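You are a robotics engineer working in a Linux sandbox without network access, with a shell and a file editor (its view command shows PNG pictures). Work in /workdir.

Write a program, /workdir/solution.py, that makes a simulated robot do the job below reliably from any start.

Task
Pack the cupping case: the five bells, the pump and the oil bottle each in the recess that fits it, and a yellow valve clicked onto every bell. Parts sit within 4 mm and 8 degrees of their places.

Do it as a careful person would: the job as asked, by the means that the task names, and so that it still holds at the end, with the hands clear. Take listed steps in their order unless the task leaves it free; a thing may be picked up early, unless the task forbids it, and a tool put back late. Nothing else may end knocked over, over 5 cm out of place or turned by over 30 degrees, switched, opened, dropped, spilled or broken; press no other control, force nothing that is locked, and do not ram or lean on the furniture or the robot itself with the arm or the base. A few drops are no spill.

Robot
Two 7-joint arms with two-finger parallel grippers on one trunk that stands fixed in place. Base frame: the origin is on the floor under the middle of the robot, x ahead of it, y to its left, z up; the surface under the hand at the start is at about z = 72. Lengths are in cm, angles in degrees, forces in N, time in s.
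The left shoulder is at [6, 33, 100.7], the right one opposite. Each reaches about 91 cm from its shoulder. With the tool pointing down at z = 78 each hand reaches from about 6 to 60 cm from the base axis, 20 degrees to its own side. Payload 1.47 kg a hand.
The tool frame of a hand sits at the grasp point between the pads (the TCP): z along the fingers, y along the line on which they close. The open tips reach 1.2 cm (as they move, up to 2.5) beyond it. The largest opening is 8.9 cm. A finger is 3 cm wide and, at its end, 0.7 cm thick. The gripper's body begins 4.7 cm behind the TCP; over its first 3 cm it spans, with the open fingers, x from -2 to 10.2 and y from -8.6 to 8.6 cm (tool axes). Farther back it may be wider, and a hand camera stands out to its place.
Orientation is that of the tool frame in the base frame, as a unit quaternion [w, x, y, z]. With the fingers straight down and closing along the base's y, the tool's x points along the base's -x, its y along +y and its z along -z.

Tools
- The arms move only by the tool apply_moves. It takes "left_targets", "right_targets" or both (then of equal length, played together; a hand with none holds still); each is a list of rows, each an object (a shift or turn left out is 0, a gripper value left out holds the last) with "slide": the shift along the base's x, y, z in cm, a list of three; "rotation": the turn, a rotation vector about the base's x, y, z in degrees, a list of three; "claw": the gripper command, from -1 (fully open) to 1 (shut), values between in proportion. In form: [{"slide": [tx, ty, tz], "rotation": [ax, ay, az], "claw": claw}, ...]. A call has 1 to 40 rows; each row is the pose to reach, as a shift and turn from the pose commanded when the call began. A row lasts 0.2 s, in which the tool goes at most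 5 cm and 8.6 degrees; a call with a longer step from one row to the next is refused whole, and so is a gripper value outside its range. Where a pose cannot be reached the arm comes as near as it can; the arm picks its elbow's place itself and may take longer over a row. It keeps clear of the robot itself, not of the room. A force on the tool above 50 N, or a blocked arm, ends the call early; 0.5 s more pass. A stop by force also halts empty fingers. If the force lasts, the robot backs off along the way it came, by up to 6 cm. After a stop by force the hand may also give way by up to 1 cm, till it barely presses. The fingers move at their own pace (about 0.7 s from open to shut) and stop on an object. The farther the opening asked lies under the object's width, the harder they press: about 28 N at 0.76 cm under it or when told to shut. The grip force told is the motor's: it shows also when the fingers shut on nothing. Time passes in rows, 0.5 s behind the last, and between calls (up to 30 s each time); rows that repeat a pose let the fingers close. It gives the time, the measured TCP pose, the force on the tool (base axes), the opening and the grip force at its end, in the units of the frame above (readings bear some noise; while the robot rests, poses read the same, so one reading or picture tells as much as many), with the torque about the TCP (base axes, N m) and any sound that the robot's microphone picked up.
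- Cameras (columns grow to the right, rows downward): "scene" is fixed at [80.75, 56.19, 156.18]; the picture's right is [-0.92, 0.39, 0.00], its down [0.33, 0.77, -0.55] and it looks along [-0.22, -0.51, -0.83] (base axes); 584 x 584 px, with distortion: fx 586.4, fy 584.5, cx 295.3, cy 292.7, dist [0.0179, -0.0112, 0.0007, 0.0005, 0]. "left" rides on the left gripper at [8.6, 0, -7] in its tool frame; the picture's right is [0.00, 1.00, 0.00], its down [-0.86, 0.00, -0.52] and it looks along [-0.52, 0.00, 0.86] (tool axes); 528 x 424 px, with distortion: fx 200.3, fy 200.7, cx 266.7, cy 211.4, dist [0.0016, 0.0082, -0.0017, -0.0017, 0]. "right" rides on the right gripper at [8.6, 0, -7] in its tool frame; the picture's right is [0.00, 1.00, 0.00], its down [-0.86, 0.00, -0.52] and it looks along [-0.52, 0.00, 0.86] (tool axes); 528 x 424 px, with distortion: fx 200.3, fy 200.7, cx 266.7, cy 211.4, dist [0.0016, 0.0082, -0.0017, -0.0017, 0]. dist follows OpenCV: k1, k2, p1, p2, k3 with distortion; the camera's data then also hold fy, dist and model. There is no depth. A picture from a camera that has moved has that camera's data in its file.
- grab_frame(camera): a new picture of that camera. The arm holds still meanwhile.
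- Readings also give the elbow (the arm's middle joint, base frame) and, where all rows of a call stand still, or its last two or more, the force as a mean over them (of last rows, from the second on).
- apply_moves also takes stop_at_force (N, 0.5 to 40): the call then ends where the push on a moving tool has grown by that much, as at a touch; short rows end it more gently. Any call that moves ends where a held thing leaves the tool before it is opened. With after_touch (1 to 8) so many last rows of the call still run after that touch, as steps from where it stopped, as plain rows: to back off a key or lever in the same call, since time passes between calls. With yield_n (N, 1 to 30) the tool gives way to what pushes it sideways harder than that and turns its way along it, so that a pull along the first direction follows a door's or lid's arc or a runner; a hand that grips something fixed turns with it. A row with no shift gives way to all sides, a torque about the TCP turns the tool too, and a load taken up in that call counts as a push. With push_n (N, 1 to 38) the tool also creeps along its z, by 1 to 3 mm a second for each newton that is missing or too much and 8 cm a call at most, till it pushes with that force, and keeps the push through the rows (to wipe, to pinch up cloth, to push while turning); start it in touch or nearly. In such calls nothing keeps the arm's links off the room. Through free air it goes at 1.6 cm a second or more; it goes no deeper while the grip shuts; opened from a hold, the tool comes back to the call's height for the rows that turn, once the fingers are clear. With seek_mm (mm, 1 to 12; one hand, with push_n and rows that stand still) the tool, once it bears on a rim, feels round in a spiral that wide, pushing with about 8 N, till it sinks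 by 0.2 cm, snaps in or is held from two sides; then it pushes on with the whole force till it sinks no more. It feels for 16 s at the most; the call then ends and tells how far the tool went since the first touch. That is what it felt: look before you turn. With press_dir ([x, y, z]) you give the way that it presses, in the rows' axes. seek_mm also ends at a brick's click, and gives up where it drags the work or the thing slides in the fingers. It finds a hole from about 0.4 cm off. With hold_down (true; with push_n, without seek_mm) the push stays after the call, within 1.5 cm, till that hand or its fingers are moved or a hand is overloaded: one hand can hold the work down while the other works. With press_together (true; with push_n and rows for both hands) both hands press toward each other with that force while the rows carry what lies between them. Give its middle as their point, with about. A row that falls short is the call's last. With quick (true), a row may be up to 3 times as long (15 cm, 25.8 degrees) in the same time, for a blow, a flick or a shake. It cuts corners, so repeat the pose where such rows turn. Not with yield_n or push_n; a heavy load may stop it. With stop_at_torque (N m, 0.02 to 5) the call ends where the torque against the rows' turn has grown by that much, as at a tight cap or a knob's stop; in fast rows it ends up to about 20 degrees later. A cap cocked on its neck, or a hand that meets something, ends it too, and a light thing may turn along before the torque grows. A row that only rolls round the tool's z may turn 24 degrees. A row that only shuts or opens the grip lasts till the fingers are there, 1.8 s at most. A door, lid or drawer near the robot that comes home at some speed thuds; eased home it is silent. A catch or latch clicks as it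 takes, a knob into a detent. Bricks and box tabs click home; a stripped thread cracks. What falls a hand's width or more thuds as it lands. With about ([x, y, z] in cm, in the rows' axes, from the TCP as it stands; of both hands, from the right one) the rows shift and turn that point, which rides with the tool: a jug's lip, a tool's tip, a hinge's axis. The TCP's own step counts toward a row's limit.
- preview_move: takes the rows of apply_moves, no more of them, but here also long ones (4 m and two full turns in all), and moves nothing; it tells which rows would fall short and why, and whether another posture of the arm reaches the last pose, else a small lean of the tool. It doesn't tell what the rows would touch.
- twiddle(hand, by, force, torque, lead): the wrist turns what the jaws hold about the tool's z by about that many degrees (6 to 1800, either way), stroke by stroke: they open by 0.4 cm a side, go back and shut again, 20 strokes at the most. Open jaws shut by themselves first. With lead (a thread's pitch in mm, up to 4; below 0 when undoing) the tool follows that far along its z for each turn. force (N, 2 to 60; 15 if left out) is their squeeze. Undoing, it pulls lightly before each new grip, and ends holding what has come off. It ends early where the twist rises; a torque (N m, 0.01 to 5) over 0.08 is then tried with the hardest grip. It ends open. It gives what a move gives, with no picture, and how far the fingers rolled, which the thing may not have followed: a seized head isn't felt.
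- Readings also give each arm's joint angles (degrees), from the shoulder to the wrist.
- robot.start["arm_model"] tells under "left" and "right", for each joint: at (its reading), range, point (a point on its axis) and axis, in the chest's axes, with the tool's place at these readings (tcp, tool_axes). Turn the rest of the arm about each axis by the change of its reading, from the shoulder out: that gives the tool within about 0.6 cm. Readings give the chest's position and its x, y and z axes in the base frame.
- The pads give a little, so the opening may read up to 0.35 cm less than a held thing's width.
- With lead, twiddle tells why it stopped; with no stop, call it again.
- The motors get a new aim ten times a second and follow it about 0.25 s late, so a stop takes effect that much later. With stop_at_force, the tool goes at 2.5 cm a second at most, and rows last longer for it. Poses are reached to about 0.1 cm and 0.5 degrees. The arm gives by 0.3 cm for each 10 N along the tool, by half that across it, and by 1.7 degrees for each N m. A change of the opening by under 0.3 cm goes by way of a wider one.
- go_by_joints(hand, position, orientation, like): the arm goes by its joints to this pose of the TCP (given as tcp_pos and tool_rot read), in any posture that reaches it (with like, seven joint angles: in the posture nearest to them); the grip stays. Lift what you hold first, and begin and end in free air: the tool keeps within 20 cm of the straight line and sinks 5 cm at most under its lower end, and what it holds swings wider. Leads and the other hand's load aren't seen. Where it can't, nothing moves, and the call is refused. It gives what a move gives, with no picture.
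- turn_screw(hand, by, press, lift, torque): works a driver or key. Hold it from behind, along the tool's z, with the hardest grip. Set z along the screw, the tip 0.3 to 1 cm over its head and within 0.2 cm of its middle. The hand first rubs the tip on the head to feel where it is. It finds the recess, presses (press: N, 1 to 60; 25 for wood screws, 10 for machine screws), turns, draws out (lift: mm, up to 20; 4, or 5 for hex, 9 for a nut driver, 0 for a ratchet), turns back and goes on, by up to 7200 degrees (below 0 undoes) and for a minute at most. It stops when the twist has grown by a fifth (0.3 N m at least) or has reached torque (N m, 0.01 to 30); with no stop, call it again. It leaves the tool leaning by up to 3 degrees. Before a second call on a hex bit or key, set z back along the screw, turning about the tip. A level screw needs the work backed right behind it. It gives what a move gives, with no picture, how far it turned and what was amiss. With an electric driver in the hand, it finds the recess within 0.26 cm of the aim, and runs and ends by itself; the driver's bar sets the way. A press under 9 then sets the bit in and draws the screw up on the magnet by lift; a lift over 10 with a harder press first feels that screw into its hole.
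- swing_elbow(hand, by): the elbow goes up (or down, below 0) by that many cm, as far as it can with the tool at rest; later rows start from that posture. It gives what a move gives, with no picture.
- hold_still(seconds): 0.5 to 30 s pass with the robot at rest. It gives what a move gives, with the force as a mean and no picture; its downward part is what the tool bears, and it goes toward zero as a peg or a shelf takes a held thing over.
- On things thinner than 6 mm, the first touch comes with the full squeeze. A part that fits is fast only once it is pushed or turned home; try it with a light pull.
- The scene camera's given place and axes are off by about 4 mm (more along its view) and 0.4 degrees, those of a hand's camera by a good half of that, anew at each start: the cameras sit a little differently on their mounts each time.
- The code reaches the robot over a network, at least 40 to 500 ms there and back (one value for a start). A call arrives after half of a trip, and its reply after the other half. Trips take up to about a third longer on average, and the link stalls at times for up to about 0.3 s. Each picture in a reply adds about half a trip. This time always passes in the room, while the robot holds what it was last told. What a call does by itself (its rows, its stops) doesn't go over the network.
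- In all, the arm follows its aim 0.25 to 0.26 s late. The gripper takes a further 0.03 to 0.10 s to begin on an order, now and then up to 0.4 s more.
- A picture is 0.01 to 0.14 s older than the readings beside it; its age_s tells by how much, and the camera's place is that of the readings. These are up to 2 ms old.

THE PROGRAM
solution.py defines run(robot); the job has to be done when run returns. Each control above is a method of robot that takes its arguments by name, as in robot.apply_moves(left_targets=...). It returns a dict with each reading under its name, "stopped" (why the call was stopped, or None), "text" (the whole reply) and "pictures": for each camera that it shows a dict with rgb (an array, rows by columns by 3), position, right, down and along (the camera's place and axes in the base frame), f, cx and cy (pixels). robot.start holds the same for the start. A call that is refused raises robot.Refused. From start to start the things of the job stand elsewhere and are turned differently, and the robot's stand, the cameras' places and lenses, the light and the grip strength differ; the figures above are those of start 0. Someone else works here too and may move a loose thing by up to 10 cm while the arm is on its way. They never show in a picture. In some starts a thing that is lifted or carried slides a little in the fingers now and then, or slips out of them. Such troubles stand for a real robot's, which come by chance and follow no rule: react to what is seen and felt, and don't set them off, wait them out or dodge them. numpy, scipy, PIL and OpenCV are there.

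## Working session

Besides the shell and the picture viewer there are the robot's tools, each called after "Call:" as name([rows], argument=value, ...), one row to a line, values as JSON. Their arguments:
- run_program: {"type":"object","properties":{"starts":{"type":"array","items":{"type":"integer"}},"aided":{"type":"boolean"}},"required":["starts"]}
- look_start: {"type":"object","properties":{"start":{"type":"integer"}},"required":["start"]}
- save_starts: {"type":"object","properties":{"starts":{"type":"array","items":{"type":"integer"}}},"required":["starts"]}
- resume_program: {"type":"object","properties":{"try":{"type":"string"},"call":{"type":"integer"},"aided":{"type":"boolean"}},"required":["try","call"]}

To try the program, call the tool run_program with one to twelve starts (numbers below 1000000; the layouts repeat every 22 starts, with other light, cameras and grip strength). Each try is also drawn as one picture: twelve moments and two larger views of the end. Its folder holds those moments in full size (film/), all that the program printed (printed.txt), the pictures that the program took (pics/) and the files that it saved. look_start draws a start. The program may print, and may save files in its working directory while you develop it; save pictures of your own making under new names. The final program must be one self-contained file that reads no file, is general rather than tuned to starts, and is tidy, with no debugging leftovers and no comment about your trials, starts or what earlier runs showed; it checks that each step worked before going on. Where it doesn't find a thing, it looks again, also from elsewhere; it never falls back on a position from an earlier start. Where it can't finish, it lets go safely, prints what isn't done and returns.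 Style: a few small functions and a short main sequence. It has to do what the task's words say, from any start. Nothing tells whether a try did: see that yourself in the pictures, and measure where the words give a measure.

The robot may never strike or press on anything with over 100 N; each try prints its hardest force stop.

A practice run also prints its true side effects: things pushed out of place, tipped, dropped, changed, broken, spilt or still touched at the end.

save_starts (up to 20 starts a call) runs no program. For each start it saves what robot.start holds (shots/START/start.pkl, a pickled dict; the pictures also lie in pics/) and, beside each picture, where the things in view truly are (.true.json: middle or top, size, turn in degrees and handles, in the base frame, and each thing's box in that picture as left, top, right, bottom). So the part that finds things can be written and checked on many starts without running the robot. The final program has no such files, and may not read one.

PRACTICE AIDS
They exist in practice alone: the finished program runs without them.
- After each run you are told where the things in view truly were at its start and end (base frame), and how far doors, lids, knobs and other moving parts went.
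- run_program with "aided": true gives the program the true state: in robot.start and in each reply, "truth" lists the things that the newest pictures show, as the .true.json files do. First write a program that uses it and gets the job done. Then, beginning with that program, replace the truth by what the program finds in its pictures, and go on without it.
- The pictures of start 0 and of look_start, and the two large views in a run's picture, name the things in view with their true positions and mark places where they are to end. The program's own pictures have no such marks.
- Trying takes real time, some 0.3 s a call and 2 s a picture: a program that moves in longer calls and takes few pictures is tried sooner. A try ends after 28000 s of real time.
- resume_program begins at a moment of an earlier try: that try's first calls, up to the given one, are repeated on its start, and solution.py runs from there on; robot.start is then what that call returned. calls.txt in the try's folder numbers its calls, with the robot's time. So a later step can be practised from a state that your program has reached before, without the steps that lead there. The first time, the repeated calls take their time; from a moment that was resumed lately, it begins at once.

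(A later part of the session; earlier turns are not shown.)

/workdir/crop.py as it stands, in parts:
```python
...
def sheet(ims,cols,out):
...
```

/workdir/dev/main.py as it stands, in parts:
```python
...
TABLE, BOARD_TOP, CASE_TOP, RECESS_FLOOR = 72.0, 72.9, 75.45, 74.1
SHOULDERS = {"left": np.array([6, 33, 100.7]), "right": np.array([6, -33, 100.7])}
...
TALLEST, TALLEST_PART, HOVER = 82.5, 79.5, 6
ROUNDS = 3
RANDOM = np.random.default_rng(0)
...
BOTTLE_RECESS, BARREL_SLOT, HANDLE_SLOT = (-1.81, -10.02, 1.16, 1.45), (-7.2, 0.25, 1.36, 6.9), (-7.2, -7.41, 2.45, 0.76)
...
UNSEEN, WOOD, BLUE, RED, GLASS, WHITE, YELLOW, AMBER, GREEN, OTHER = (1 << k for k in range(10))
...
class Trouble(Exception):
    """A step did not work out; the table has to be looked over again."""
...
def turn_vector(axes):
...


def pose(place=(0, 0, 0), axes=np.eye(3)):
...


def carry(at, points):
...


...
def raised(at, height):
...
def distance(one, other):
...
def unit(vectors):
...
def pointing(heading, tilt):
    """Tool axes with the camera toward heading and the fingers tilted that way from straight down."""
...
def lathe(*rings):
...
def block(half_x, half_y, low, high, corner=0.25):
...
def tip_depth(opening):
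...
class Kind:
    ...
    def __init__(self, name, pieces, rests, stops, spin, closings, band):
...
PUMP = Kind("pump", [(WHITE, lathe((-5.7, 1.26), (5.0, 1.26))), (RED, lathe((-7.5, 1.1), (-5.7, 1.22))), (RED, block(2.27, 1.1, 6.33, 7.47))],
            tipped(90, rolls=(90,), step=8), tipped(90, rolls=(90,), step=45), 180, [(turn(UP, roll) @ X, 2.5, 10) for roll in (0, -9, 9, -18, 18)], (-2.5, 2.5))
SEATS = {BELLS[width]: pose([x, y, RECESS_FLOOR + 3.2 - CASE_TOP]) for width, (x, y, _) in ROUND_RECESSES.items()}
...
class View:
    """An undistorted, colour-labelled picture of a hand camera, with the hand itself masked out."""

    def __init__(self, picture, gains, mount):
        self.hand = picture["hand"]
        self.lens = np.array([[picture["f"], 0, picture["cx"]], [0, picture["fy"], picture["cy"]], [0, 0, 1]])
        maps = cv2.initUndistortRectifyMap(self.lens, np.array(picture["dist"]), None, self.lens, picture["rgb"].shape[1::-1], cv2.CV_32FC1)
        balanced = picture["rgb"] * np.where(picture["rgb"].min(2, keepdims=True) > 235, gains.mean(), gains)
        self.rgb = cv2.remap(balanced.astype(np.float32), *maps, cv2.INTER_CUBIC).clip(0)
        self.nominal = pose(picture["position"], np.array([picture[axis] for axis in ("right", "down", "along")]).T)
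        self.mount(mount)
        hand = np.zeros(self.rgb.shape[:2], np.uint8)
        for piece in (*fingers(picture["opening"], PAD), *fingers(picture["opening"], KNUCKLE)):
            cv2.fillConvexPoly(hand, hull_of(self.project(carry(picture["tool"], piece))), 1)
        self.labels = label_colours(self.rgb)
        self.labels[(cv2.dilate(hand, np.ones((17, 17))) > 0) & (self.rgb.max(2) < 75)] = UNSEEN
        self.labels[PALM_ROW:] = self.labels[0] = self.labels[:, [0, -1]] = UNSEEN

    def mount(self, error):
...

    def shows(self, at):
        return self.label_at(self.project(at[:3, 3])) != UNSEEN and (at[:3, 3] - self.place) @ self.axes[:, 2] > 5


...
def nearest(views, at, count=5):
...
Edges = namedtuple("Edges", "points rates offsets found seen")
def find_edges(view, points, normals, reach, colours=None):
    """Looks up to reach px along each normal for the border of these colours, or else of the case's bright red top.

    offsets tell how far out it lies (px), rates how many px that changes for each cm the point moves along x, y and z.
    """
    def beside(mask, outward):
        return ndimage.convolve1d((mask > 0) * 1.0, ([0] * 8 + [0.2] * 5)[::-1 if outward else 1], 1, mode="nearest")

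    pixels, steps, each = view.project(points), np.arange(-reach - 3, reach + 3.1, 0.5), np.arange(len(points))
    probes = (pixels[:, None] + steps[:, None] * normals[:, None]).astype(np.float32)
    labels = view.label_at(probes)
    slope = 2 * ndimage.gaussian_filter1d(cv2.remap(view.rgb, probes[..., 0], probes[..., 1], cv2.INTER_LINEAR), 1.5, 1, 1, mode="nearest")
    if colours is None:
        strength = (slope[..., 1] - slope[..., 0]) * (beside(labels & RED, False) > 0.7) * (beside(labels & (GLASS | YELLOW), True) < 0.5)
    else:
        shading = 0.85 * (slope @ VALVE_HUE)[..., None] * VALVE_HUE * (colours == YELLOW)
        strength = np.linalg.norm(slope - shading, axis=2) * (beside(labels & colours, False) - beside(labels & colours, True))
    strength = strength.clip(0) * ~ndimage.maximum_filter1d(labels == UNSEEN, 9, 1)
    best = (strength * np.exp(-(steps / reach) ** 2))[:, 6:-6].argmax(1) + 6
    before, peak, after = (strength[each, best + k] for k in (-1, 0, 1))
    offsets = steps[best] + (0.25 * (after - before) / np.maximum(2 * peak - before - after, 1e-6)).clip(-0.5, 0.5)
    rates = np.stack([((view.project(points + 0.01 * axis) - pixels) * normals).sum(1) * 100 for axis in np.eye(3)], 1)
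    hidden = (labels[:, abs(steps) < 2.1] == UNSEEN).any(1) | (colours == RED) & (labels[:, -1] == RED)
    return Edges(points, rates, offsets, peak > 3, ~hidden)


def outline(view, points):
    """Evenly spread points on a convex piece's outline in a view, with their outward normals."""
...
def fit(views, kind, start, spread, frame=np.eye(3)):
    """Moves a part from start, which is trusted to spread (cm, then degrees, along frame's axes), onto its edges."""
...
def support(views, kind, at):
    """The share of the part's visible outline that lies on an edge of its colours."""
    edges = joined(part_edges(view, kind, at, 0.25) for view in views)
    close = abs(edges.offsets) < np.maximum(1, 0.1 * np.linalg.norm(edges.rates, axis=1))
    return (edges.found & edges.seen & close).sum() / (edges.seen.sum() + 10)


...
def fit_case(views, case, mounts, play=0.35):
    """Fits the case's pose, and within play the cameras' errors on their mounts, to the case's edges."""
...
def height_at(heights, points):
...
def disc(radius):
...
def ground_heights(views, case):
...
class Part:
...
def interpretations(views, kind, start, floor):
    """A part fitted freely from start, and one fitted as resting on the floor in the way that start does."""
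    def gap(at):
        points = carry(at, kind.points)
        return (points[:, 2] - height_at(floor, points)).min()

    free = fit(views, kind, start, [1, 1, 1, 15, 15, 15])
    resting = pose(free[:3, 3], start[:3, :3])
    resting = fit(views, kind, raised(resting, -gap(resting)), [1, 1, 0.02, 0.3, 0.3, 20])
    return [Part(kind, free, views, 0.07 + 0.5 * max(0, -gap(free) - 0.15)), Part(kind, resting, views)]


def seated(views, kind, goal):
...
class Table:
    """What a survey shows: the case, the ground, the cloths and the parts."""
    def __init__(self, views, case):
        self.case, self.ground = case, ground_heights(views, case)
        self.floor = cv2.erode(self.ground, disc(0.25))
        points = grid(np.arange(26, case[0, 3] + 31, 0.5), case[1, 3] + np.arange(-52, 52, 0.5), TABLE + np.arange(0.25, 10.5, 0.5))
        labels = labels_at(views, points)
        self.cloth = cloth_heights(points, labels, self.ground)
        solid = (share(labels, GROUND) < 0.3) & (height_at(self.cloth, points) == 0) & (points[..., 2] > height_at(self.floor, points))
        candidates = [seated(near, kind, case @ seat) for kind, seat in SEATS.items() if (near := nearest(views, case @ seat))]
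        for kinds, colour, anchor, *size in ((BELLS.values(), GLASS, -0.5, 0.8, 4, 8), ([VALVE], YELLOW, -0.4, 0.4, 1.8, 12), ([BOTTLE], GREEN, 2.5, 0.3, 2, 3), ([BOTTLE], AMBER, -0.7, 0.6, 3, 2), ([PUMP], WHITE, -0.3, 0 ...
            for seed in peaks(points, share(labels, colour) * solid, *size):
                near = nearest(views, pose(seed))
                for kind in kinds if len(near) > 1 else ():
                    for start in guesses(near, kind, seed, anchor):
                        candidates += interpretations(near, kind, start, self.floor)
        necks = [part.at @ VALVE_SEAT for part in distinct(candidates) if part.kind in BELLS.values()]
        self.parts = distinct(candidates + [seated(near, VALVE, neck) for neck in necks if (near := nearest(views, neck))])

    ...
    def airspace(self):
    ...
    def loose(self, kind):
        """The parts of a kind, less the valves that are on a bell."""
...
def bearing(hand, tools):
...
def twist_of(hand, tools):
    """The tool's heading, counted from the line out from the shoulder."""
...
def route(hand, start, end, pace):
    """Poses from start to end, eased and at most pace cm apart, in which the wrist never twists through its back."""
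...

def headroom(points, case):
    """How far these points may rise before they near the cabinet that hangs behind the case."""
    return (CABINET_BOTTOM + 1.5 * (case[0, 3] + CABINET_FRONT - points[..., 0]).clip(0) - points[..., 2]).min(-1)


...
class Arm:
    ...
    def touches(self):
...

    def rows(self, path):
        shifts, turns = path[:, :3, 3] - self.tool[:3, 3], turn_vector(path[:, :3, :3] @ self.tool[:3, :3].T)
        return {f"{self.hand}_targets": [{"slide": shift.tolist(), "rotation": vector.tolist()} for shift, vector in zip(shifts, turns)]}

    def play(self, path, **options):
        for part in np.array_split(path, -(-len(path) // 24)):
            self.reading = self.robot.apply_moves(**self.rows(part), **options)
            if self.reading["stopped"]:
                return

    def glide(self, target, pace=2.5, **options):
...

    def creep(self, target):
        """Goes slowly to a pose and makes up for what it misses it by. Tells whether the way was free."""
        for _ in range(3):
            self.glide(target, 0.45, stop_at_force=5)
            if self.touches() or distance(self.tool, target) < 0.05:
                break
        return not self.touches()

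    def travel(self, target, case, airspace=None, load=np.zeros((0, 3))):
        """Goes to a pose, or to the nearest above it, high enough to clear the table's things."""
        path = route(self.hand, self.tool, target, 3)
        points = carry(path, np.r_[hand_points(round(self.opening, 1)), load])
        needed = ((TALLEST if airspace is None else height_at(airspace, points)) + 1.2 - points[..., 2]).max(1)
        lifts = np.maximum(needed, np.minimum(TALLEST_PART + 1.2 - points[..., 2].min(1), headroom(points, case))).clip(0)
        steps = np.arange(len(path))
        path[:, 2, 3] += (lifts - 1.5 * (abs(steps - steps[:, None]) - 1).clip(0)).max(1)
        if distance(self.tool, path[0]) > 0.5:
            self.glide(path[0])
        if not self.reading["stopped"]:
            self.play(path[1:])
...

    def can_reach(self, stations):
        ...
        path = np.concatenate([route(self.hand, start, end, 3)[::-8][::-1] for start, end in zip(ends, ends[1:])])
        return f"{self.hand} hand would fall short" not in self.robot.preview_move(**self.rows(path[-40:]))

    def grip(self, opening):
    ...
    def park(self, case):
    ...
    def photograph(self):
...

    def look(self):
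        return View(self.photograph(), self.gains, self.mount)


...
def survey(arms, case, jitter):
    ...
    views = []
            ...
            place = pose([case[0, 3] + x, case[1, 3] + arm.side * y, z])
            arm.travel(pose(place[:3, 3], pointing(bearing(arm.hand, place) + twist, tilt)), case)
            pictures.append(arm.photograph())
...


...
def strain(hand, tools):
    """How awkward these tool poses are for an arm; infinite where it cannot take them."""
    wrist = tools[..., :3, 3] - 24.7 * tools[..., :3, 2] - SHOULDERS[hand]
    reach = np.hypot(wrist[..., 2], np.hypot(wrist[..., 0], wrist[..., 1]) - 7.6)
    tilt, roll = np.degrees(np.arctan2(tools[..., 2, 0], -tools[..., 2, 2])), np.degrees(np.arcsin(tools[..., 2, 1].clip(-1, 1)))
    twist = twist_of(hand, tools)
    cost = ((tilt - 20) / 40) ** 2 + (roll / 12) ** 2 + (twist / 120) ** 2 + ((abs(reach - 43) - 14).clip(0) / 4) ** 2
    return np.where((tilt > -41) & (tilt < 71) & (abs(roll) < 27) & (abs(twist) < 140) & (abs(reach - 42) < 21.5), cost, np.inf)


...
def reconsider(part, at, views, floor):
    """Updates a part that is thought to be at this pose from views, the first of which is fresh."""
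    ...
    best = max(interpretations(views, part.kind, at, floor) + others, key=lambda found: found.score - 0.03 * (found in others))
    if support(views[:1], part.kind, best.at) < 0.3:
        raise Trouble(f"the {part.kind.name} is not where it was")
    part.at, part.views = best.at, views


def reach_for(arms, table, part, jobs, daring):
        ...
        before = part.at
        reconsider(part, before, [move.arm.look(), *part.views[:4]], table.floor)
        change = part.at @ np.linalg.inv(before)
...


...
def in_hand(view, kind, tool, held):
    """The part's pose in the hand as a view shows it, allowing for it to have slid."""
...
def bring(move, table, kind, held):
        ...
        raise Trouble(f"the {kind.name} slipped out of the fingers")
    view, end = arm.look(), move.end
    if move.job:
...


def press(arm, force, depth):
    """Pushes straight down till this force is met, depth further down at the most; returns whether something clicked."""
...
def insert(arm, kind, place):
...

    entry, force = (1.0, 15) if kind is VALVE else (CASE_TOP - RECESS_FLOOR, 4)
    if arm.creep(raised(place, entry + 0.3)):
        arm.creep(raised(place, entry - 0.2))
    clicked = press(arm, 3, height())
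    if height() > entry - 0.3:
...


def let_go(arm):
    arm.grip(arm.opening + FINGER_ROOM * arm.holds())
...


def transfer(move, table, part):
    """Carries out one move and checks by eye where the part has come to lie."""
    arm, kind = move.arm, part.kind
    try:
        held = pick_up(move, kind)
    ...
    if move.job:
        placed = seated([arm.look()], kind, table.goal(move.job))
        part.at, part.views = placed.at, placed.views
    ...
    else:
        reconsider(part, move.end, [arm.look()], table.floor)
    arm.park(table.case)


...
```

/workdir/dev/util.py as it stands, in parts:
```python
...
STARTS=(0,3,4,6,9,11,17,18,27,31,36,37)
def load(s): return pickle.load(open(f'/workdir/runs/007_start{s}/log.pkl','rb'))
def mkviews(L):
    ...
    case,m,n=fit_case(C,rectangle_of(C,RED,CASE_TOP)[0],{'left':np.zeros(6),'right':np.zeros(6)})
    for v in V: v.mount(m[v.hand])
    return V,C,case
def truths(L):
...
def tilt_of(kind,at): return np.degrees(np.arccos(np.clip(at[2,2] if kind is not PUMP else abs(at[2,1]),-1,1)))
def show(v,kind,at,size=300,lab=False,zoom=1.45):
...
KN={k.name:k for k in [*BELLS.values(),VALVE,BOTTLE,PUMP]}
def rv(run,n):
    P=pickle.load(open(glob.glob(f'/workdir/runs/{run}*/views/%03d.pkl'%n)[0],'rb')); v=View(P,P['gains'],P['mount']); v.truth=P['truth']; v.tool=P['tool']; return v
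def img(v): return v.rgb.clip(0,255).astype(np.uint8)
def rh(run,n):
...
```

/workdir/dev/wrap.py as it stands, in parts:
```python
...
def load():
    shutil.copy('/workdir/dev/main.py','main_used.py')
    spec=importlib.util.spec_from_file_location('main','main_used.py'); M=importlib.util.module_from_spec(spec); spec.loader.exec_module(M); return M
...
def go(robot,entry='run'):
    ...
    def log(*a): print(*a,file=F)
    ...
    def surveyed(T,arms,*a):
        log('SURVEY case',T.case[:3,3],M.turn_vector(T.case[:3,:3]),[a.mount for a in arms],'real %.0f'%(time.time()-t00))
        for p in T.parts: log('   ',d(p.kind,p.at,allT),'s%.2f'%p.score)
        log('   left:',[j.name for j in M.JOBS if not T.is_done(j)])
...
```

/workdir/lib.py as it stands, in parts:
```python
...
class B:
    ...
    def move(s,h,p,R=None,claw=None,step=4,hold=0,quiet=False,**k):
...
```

View /workdir/v/m1.png

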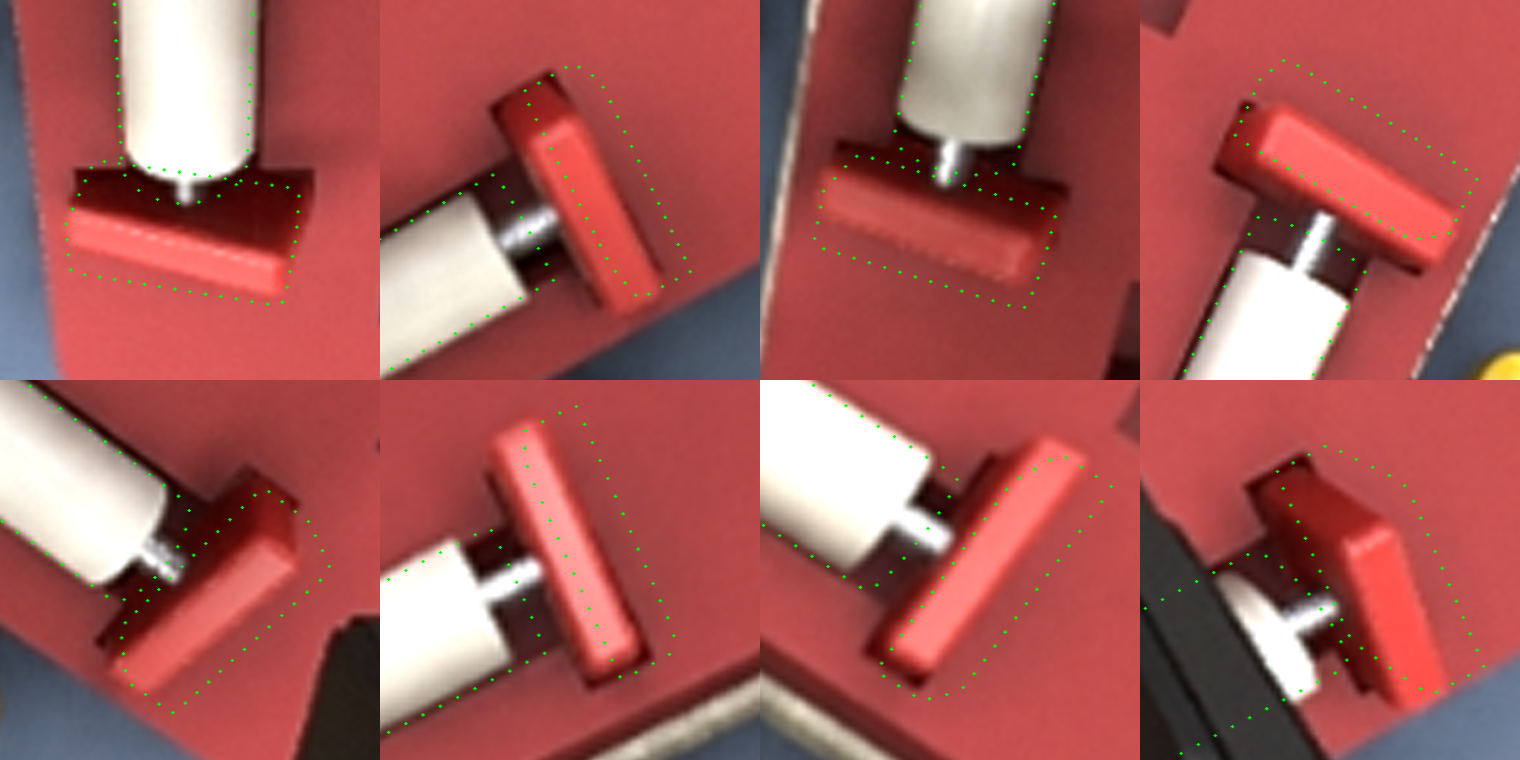

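```bash
cd /workdir && cat > dev/ed.py <<'E'
def edit(*pairs,path='/workdir/dev/main.py'):
    s=open(path).read()
    for a,b in pairs:
        assert s.count(a)==1,(s.count(a),a)
        s=s.replace(a,b)
    open(path,'w').write(s)
E
cd dev && python3 - <<'E'
from ed import edit
edit(
('''    def __init__(self, picture, gains, mount):
        self.hand = picture["hand"]
''','''    def __init__(self, picture, gains, mount, ground=None):
        self.hand, self.ground = picture["hand"], ground
'''),
('''    def shows(self, at):''','''    def behind_case(self, points):
        entries = points + (self.place - points) * (CASE_TOP - points[:, 2:]) / (self.place[2] - points[:, 2:])
        return (points[:, 2] < CASE_TOP - 0.25) & (height_at(self.ground, entries) > CASE_TOP - 0.1)

    def shows(self, at):'''),
('''    hidden = (labels[:, abs(steps) < 2.1] == UNSEEN).any(1) | (colours == RED) & (labels[:, -1] == RED)
    return Edges(points, rates, offsets, peak > 3, ~hidden)''',
'''    seen = (labels[:, abs(steps) < 2.1] != UNSEEN).all(1) & ((colours != RED) | (labels[:, -1] & (WOOD | BLUE) > 0))
    if colours:
        seen &= ~view.behind_case(points)
    return Edges(points, rates, offsets, seen & (peak > 3), seen)'''),
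("(edges.found & edges.seen & close)","(edges.found & close)"),
("Part(kind, resting, views)]","Part(kind, resting, views, 0.14 * (kind is PUMP))]"),
('''        self.floor = cv2.erode(self.ground, disc(0.25))
''','''        self.floor = cv2.erode(self.ground, disc(0.25))
        for view in views:
            view.ground = self.ground
'''),
('''    def look(self):
        return View(self.photograph(), self.gains, self.mount)''','''    def look(self, table):
        return View(self.photograph(), self.gains, self.mount, table.ground)'''),
("[move.arm.look(), *part","[move.arm.look(table), *part"),
("view, end = arm.look(), move.end","view, end = arm.look(table), move.end"),
("seated([arm.look()]","seated([arm.look(table)]"),
("[arm.look()], table.floor","[arm.look(table)], table.floor"),
('''    def rows(self, path):
        shifts, turns = path[:, :3, 3] - self.tool[:3, 3], turn_vector(path[:, :3, :3] @ self.tool[:3, :3].T)''',
'''    def rows(self, start, path):
        shifts, turns = path[:, :3, 3] - start[:3, 3], turn_vector(path[:, :3, :3] @ start[:3, :3].T)'''),
('''        for part in np.array_split(path, -(-len(path) // 24)):
            self.reading = self.robot.apply_moves(**self.rows(part), **options)
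            if self.reading["stopped"]:
                return
''','''        start = self.tool
        for part in np.array_split(path, -(-len(path) // 24)):
            self.reading, start = self.robot.apply_moves(**self.rows(start, part), **options), part[-1]
            if self.reading["stopped"]:
                return
'''),
("self.rows(path[-40:])","self.rows(self.tool, path[-40:])"),
('''    def creep(self, target):
        """Goes slowly to a pose and makes up for what it misses it by. Tells whether the way was free."""
        for _ in range(3):
            self.glide(target, 0.45, stop_at_force=5)
            if self.touches() or distance(self.tool, target) < 0.05:
                break
        return not self.touches()
''','''    def creep(self, target, tolerance=0.17):
        """Goes slowly to a pose and makes up for what it misses it by. Tells whether the way was free."""
        aim = target
        for _ in range(4):
            self.glide(aim, 0.45, stop_at_force=5)
            if self.touches() or distance(self.tool, target) < tolerance:
                break
            aim = pose(0.3 * (self.tool - target)[:3, 3]) @ target
        return not self.touches()
'''),
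("        path = route(self.hand, self.tool, target, 3)\n        points","        path = route(self.hand, self.tool, target, 3)\n        points"),
('''def headroom(points, case):''','''def reach_of(hand, tools):
    """How far the arm is stretched from shoulder to wrist."""
    wrist = tools[..., :3, 3] - 24.7 * tools[..., :3, 2] - SHOULDERS[hand]
    return np.hypot(wrist[..., 2], np.hypot(wrist[..., 0], wrist[..., 1]) - 7.6)


def within_reach(hand, tool, limit=62.5):
    return pose(unit(SHOULDERS[hand] - tool[:3, 3]) * [1, 1, 0] * max(0, reach_of(hand, tool) - limit)) @ tool


def headroom(points, case):'''),
('''    wrist = tools[..., :3, 3] - 24.7 * tools[..., :3, 2] - SHOULDERS[hand]
    reach = np.hypot(wrist[..., 2], np.hypot(wrist[..., 0], wrist[..., 1]) - 7.6)
    tilt, roll''','''    tilt, roll'''),
("    twist = twist_of(hand, tools)\n    cost","    twist, reach = twist_of(hand, tools), reach_of(hand, tools)\n    cost"),
("arm.travel(pose(place[:3, 3], pointing(bearing(arm.hand, place) + twist, tilt)), case)","arm.travel(within_reach(arm.hand, pose(place[:3, 3], pointing(bearing(arm.hand, place) + twist, tilt)), 59), case)"),
('''        path[:, 2, 3] += (lifts - 1.5 * (abs(steps - steps[:, None]) - 1).clip(0)).max(1)
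''','''        path[:, 2, 3] += (lifts - 1.5 * (abs(steps - steps[:, None]) - 1).clip(0)).max(1)
        path = np.array([within_reach(self.hand, tool, 63) for tool in path])
'''),
("tool, limit=62.5)","tool, limit)"),
('''    if support(views[:1], part.kind, best.at) < 0.3:
        raise Trouble(f"the {part.kind.name} is not where it was")
    part.at, part.views = best.at, views
''','''    part.at, part.views = fit(views[:1], part.kind, best.at, [0.2, 0.2, 0.05, 1.5, 1.5, 1.5]), views
    if support(views[:1], part.kind, part.at) < 0.33:
        raise Trouble(f"the {part.kind.name} is not where it was")
'''),
('''    if arm.creep(raised(place, entry + 0.3)):
        arm.creep(raised(place, entry - 0.2))
''','''    if arm.creep(raised(place, entry + 0.3), 0.09):
        arm.creep(raised(place, entry - 0.2), 0.12)
'''),
('''def let_go(arm):''','''def level_pump(arms, table):
    """Presses on both ends of the pump's handle, which could otherwise stay wedged askew in its slot."""
    top = table.case @ pose([*HANDLE_SLOT[:2], 1 + tip_depth(2.6)])
    arm, tool = min(((arm, top @ pose(axes=pointing(heading, 0))) for arm in arms for heading in (90, -90)), key=lambda way: strain(way[0].hand, way[1]))
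    arm.travel(raised(tool, HOVER), table.case, table.airspace())
    arm.grip(2.6)
    arm.creep(raised(tool, 1.5))
    press(arm, 10, 1.5)
    level = arm.tool[2, 3] < tool[2, 3] + 0.35
    let_go(arm)
    arm.park(table.case)
    if not level:
        raise Trouble("the pump's handle stands proud")


def let_go(arm):'''),
('''            transfer(move, table, part)
            if move.job:
                return
''','''            transfer(move, table, part)
            if move.job:
                return level_pump(arms, table) if job.kind is PUMP else None
'''),
("ROUNDS = 3","ROUNDS = 5"),
)
edit(("v=View(P,P['gains'],P['mount']);","v=View(P,P['gains'],P['mount'],gr(run));"),("def rv(run,n):","@cache\ndef gr(run): return pickle.load(open(glob.glob(f'/workdir/runs/{run}*/views/ground.pkl')[0],'rb'))[1]\ndef rv(run,n):"),("    for v in V: v.mount(m[v.hand])\n","    G=ground_heights(C,case)\n    for v in V: v.mount(m[v.hand]); v.ground=G\n"),path='util.py')
edit(("        for p in T.parts: log(","        pickle.dump((T.case,T.ground,T.cloth,[(p.kind.name,p.at) for p in T.parts]),open('views/ground.pkl','wb')); shutil.copy('views/ground.pkl','views/table%03d.pkl'%S['n'])\n        for p in T.parts: log("),path='wrap.py')
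E
cat > t2.py <<'E'
from util import *
vs=[]
for n in range(55,67):
    P=pickle.load(open('/workdir/runs/009_start0/views/%03d.pkl'%n,'rb')); vs.append(View(P,P['gains'],P['mount']))
case,m,_=fit_case(vs,pose([72.46,11.02,75.45]),{'left':np.zeros(6),'right':np.zeros(6)})
T=Table(vs,case); pickle.dump((case,T.ground),open('/workdir/runs/009_start0/views/ground.pkl','wb'))
for p in T.parts: print(p.kind.name,p.at[:3,3],tilt_of(p.kind,p.at),p.score)
g=case@SEATS[PUMP]; near=nearest(vs,g)
for p in [seated(near,PUMP,g)]+interpretations(near,PUMP,g,T.floor): print(p.at[:3,3],turn_vector(p.at[:3,:3]@g[:3,:3].T),p.score)
v=rv('009',44); p=seated([v],PUMP,g); print(p.at[:3,3],p.score)
v=rv('009',43); k,tool,held=rh('009',43); h=in_hand(v,k,tool,held); print((tool@h)[:3,3],support([v],k,tool@h))
E
python3 t2.py; python3 t6.py
```

```text
5.1 cm bell [77.26 10.48 77.3 ] 0.033272651910602045 0.9117647058823529
4.4 cm bell [77.22  1.56 77.27] 0.002649897057871756 0.8827838827838828
5.8 cm bell [76.64 19.87 77.29] 0.44870383776606476 0.875
3.0 cm bell [70.29 14.02 77.3 ] 0.1986880847861716 0.8652849740932642
valve [47.67 -3.35 73.25] 0.0023212846257741116 0.8240740740740741
3.7 cm bell [69.51 20.86 77.29] 0.489982002070444 0.8212765957446808
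oil bottle [44.9   4.82 75.2 ] 0.03526817036730181 0.7095709570957096
valve [59.32  5.4  74.15] 0.009278691959455592 0.69
pump [65.18  9.85 75.35] 0.12251229207166778 0.6702508960573477
valve [ 55.82 -11.72  74.15] 0.008543841799940553 0.6666666666666666
valve [71.27 34.17 74.15] 0.002950716574240792 0.6565656565656566
valve [72.79 -6.26 74.12] 9.603069062262408 0.5771114018368894
[65.18  9.85 75.35] [-0.11  0.06 -0.69] 0.6702508960573477
[65.17  9.74 75.61] [-3.5  -6.55 -0.04] 0.3803631036404659
[65.22  9.69 76.54] [-0.02 -0.01 -0.33] 0.2243835616438356
[65.29 10.4  75.35] 0.6296296296296297
[65.1   7.47 81.97] 0.4166666666666667
0 12 12 t 18.3 []
3 12 12 t 17.1 []
     valve [40.6 15.6 73.3] [ 0.15 -0.05  0.05] 9 0 0.72 5
4 12 12 t 12.9 []
6 12 12 t 13.7 []
9 12 13 t 14.7 [('small cupping bell', [60.5, -23.9, 76.1])]
11 12 12 t 15.1 []
17 12 12 t 15.5 []
     valve [54.1  7.8 74.1] [ 0.05 -0.06  0.01] 8 0 0.63 5
18 12 12 t 16.2 []
27 12 12 t 13.8 []
     valve [ 55.6 -11.8  74.1] [0.03 0.08 0.  ] 10 0 0.7 5
31 12 12 t 14.3 []
36 12 12 t 13.9 []
37 12 12 t 15.2 []
     valve [40.3  2.2 73.4] [ 0.15 -0.01  0.24] 6 0 0.67 5
     valve [53.4 10.4 74.1] [-0.02 -0.05  0.01] 6 0 0.59 5
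5.1 cm bell [-0.01  0.02 -0.03  0.03  0.85] [0.04 0.05 0.   0.03 0.02] 0.78
4.4 cm bell [-0.    0.02 -0.03  0.02  0.81] [0.04 0.04 0.   0.02 0.03] 0.76
valve [-0.01  0.01  0.05  0.    0.71] [0.04 0.05 0.   0.   0.1 ] 0.49
5.8 cm bell [ 0.01 -0.01 -0.02  0.04  0.83] [0.04 0.03 0.   0.03 0.02] 0.78
3.7 cm bell [-0.02 -0.01 -0.03  0.02  0.81] [0.04 0.05 0.   0.02 0.03] 0.68
3.0 cm bell [-0.   -0.02 -0.03  0.04  0.79] [0.04 0.05 0.   0.03 0.02] 0.67
pump [0.   0.01 0.02 0.27 0.69] [0.04 0.05 0.09 0.35 0.06] 0.6
oil bottle [-0.02  0.02  0.    0.05  0.69] [0.06 0.04 0.   0.04 0.05] 0.5
```

```bash
cd /workdir/dev && cat > t2.py <<'E'
from util import *
vs=[rv('009',n) for n in range(55,67)]
case,m,_=fit_case(vs,pose([72.46,11.02,75.45]),{'left':np.zeros(6),'right':np.zeros(6)},.001)
g=case@SEATS[PUMP]; near=nearest(vs,g); ims=[]
p=seated(near,PUMP,g); print(p.at[:3,3],g[:3,3])
for at in (g,p.at): ims+=[show(v,PUMP,at,480,zoom=1.3) for v in near[:3]]
sheet(ims,3,'/workdir/v/m1.png')
for v in near:
    print(seated([v],PUMP,g).at[:3,3],v.place)
E
python3 t2.py
```

```text
[65.14 10.51 75.35] [65.21 10.59 75.35]
[65.11 10.47 75.35] [64.83 14.3  95.38]
[65.2  10.54 75.35] [68.73 14.44 96.86]
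[65.09 10.65 75.35] [69.35  6.53 97.13]
[65.42 10.5  75.35] [66.64  9.12 97.83]
[65.14 10.54 75.35] [ 50.01  10.97 100.63]
```

View /workdir/v/m1.png

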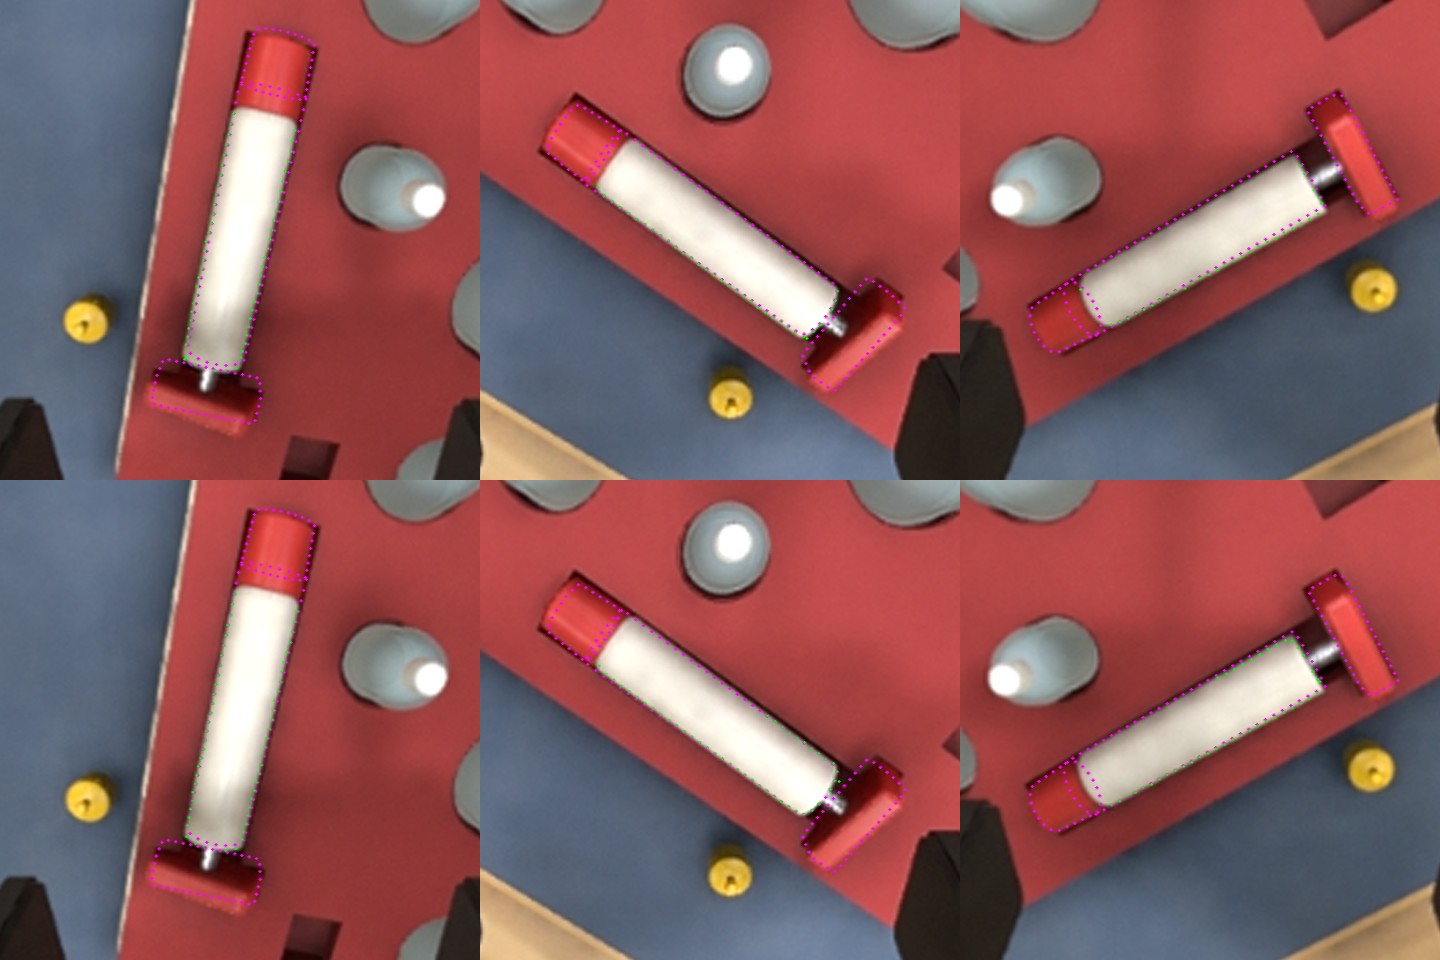

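```bash
cd /workdir/dev && python3 - <<'E'
from ed import edit
edit(
('''    """Each piece's outline, less what lies within another piece of the same colour."""
    pieces = [(colours, *outline(view, carry(at, rings.reshape(-1, 3)))) for colours, rings in kind.pieces]
    for colours, points, normals in pieces:
        free = np.ones(len(points), bool)
        for other_colours, others, sides in pieces:
            if other_colours == colours and others is not points:
''','''    """Each piece's outline, less what lies within another piece that is in front of it or of the same colour."""
    eye = (view.place - at[:3, 3]) @ at[:3, 2]
    pieces = [(colours, rings[:, 0, 2], *outline(view, carry(at, rings.reshape(-1, 3)))) for colours, rings in kind.pieces]
    for colours, levels, points, normals in pieces:
        free = np.ones(len(points), bool)
        for other_colours, other_levels, others, sides in pieces:
            in_front = eye > levels.max() if other_levels.mean() > levels.mean() else eye < levels.min()
            if others is not points and (in_front or other_colours == colours):
'''),
("(labels[:, -1] & (WOOD | BLUE) > 0)","(labels[:, -1] & (WOOD | BLUE | WHITE) > 0)"),
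)
E
cat > t2.py <<'E'
from util import *
vs=[rv('009',n) for n in range(55,67)]
case,m,_=fit_case(vs,pose([72.46,11.02,75.45]),{'left':np.zeros(6),'right':np.zeros(6)})
T=Table(vs,case)
for p in T.parts: print(p.kind.name,p.at[:3,3],tilt_of(p.kind,p.at),p.score)
g=case@SEATS[PUMP]; near=nearest(vs,g)
for p in [seated(near,PUMP,g)]+interpretations(near,PUMP,g,T.floor): print(p.at[:3,3],turn_vector(p.at[:3,:3]@g[:3,:3].T),p.score)
v=rv('009',44); p=seated([v],PUMP,g); print(p.at[:3,3],p.score)
v=rv('009',43); k,tool,held=rh('009',43); h=in_hand(v,k,tool,held); print((tool@h)[:3,3],support([v],k,tool@h))
vs=[rv('009',n) for n in range(30,42)]
case,m,_=fit_case(vs,pose([72.46,11.02,75.45]),{'left':np.zeros(6),'right':np.zeros(6)})
T=Table(vs,case); p=T.loose(PUMP)[0]; print(p.at[:3,3],tilt_of(PUMP,p.at),p.score)
reconsider(p,p.at,[rv('009',42)]+p.views[:4],T.floor); print(p.at[:3,3],tilt_of(PUMP,p.at),p.score)
E
python3 t2.py; python3 t6.py
```

```text
5.1 cm bell [77.26 10.49 77.3 ] 0.015947321986673417 0.9141914191419142
4.4 cm bell [77.21  1.57 77.3 ] 0.02883100724699333 0.8901515151515151
5.8 cm bell [76.64 19.87 77.29] 0.44870383776606476 0.875
3.0 cm bell [70.29 14.01 77.29] 0.20117646496184724 0.8681318681318682
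3.7 cm bell [69.51 20.85 77.29] 0.443101188121522 0.8407079646017699
valve [47.67 -3.35 73.25] 0.0023212846257741116 0.8240740740740741
oil bottle [44.92  4.83 75.2 ] 0.033971204655426024 0.7535211267605634
valve [59.32  5.4  74.15] 0.009278691959455592 0.69
valve [ 55.82 -11.72  74.15] 0.008543841799940553 0.6666666666666666
valve [71.27 34.17 74.15] 0.002950716574240792 0.6565656565656566
pump [65.18 10.52 75.36] 0.3013825130787468 0.6013745704467354
valve [72.79 -6.26 74.12] 9.603069062262408 0.5771114018368894
[65.18 10.52 75.36] [-0.3   0.04 -0.69] 0.6013745704467354
[65.17  9.76 75.56] [-2.98  7.94 -0.65] 0.35145679094794635
[65.22  9.69 76.54] [-0.02 -0.01 -0.35] 0.22712328767123285
[65.28  9.98 75.35] 0.8148148148148148
[65.06  7.63 82.76] 0.6623376623376623
[51.99 25.65 74.15] 11.237861412719633 0.763976833976834
[51.9  25.64 74.17] 11.256727222590118 0.763976833976834
0 12 12 t 17.2 []
3 12 12 t 17.7 []
     valve [40.6 15.6 73.3] [ 0.15 -0.05  0.05] 9 0 0.72 5
4 12 12 t 14.2 []
6 12 12 t 16.8 []
9 12 13 t 17.5 [('small cupping bell', [60.5, -23.9, 76.1])]
11 12 12 t 15.9 []
17 12 12 t 16.6 []
     valve [54.1  7.8 74.1] [ 0.05 -0.06  0.01] 8 0 0.63 5
18 12 12 t 15.6 []
27 12 12 t 14.2 []
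     valve [ 55.6 -11.8  74.1] [0.03 0.08 0.  ] 10 0 0.7 5
31 12 12 t 16.2 []
36 12 12 t 15.2 []
37 12 12 t 16.7 []
     valve [40.3  2.2 73.4] [ 0.15 -0.01  0.24] 6 0 0.67 5
     valve [53.4 10.4 74.1] [-0.02 -0.05  0.01] 6 0 0.59 5
4.4 cm bell [-0.01  0.02 -0.03  0.02  0.83] [0.04 0.04 0.   0.01 0.05] 0.79
5.1 cm bell [-0.    0.01 -0.03  0.03  0.86] [0.03 0.06 0.   0.02 0.04] 0.81
5.8 cm bell [ 0.   -0.01 -0.02  0.03  0.84] [0.04 0.04 0.   0.02 0.02] 0.79
3.7 cm bell [-0.02 -0.01 -0.03  0.03  0.83] [0.05 0.05 0.   0.03 0.02] 0.69
valve [-0.01  0.01  0.05  0.    0.71] [0.04 0.05 0.   0.   0.1 ] 0.49
3.0 cm bell [ 0.   -0.02 -0.03  0.04  0.83] [0.04 0.05 0.   0.03 0.02] 0.71
oil bottle [-0.02  0.02  0.    0.05  0.74] [0.06 0.05 0.   0.04 0.05] 0.56
pump [0.   0.01 0.03 0.43 0.72] [0.03 0.05 0.09 0.73 0.06] 0.62
```

```bash
cd /workdir/dev && cat > t2.py <<'E'
from util import *
vs=[rv('009',n) for n in range(30,42)]
case,m,_=fit_case(vs,pose([72.46,11.02,75.45]),{'left':np.zeros(6),'right':np.zeros(6)})
T=Table(vs,case); p=T.loose(PUMP)[0]
ims=[show(v,PUMP,p.at,480,zoom=1.3) for v in [rv('009',42)]+p.views[:3]]
v=rv('009',43); k,tool,held=rh('009',43); h=in_hand(v,k,tool,held)
ims+=[show(v,PUMP,tool@x,480,zoom=1.1) for x in (held,h)]
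sheet(ims,3,'/workdir/v/m1.png')
E
python3 t2.py
```

```text
(no output)
```

View /workdir/v/m1.png

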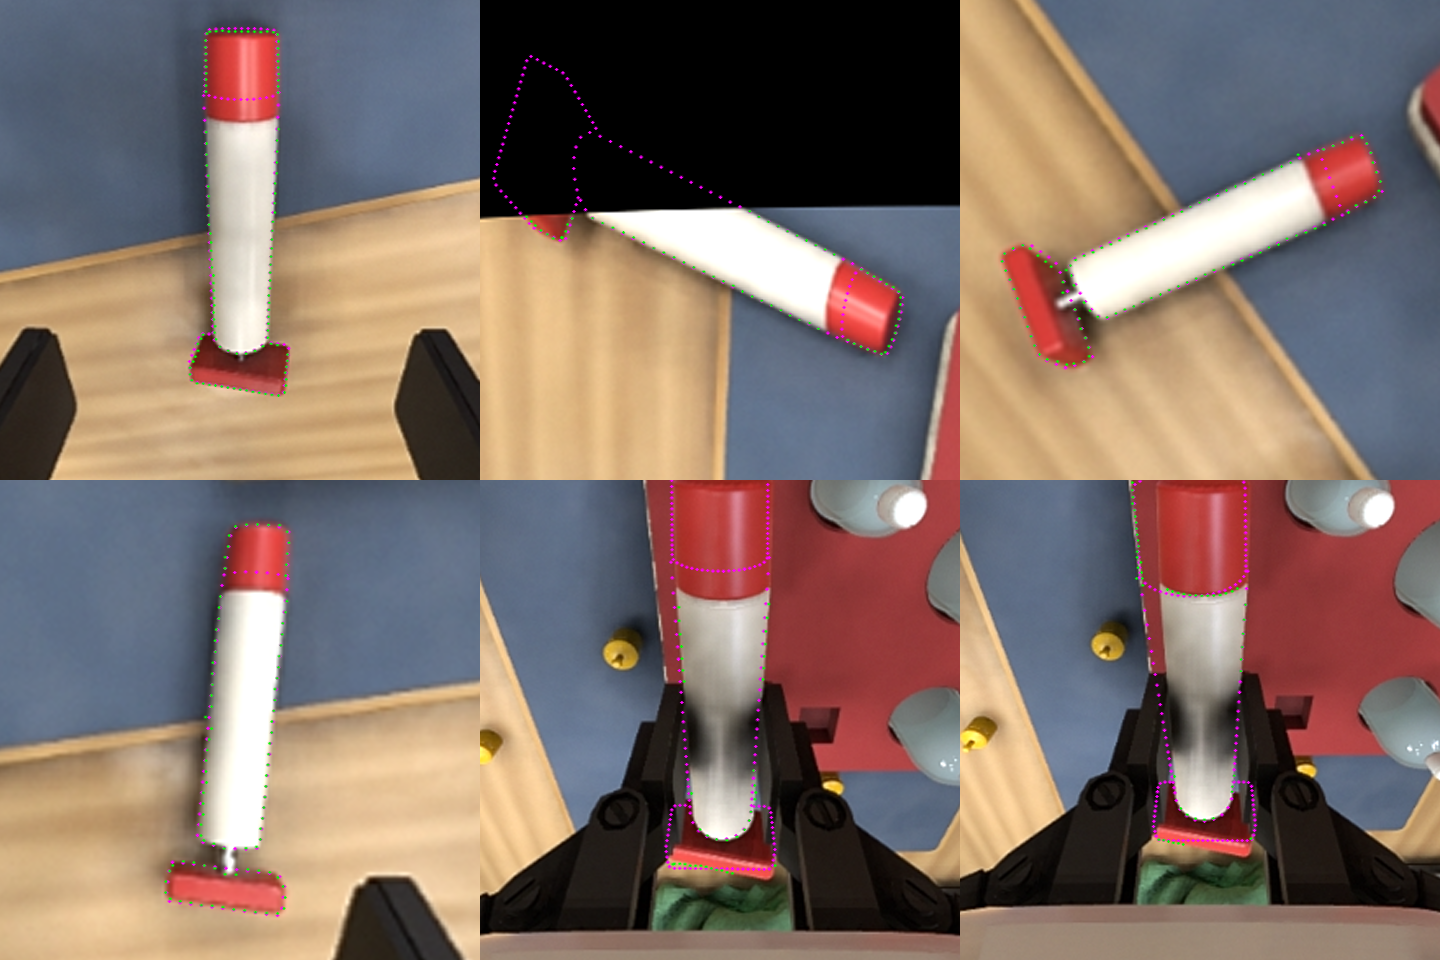

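```bash
cd /workdir/dev && cat > t2.py <<'E'
from util import *
D=[]
for s in STARTS[:9]:
    L=load(s); V,S,case=mkviews(L); at=[a for n,a in pickle.load(open(f'table{s}.pkl','rb'))[3] if n=='pump'][0]
    D.append((nearest(V,at,6),at))
class K: pass
def sc(p):
    b,e,r,n0,r0,r1,hx,hy,h0,h1=p; k=K(); k.pieces=[(WHITE, lathe((b, r), (e, r))), (RED, lathe((n0, r0), (b, r1))), (RED, block(hx, hy, h0, h1))]
    return np.mean([support(v,k,at) for v,at in D])
p=np.array([-5.1,5,1.26,-7.5,1.1,1.22,2.27,1.1,6.33,7.47])
for it in range(2):
  for i in range(10):
    ds=np.array([-.15,-.1,-.05,0,.05,.1,.15]); r=[sc(p+np.eye(10)[i]*d) for d in ds]
    r=np.convolve(np.r_[r[0],r,r[-1]],[.25,.5,.25],'valid'); p[i]+=ds[np.argmax(r)]
  print(p,max(r))
E
python3 t2.py
```

```text
[-4.95  5.    1.26 -7.5   1.15  1.22  2.22  1.1   6.33  7.42] 0.8298529239756105
[-4.95  5.    1.26 -7.5   1.15  1.22  2.27  1.1   6.33  7.42] 0.8346902554177076
```

```bash
cd /workdir/dev && python3 - <<'E'
from ed import edit
edit(("(WHITE, lathe((-5.7, 1.26), (5.0, 1.26))), (RED, lathe((-7.5, 1.1), (-5.7, 1.22))), (RED, block(2.27, 1.1, 6.33, 7.47))","(WHITE, lathe((-4.97, 1.26), (5.0, 1.26))), (RED, lathe((-7.5, 1.15), (-4.97, 1.22))), (RED, block(2.27, 1.1, 6.33, 7.45))"))
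E
cat > t2.py <<'E'
from util import *
vs=[rv('009',n) for n in range(55,67)]
case,m,_=fit_case(vs,pose([72.46,11.02,75.45]),{'left':np.zeros(6),'right':np.zeros(6)})
T=Table(vs,case)
g=case@SEATS[PUMP]; near=nearest(vs,g)
for p in [seated(near,PUMP,g)]+interpretations(near,PUMP,g,T.floor): print(p.at[:3,3],turn_vector(p.at[:3,:3]@g[:3,:3].T),p.score)
v=rv('009',44); p=seated([v],PUMP,g); print(p.at[:3,3],p.score)
v=rv('009',43); k,tool,held=rh('009',43); h=in_hand(v,k,tool,held); print((tool@h)[:3,3],support([v],k,tool@h))
E
python3 t2.py; (while true; do free -m | awk 'NR==2{print $3}'; sleep 10; done > /tmp/mem.txt 2>&1 &)
```

```text
[65.18 10.52 75.36] [-0.34  0.06 -0.77] 0.7423728813559322
[65.18 10.5  75.56] [-3.67  4.22 -0.52] 0.6719411436125535
[65.18 10.52 75.35] [-0.03  0.   -0.67] 0.5896296296296296
[65.29 10.58 75.35] 0.7560975609756098
[65.1   7.47 81.97] 0.6
```

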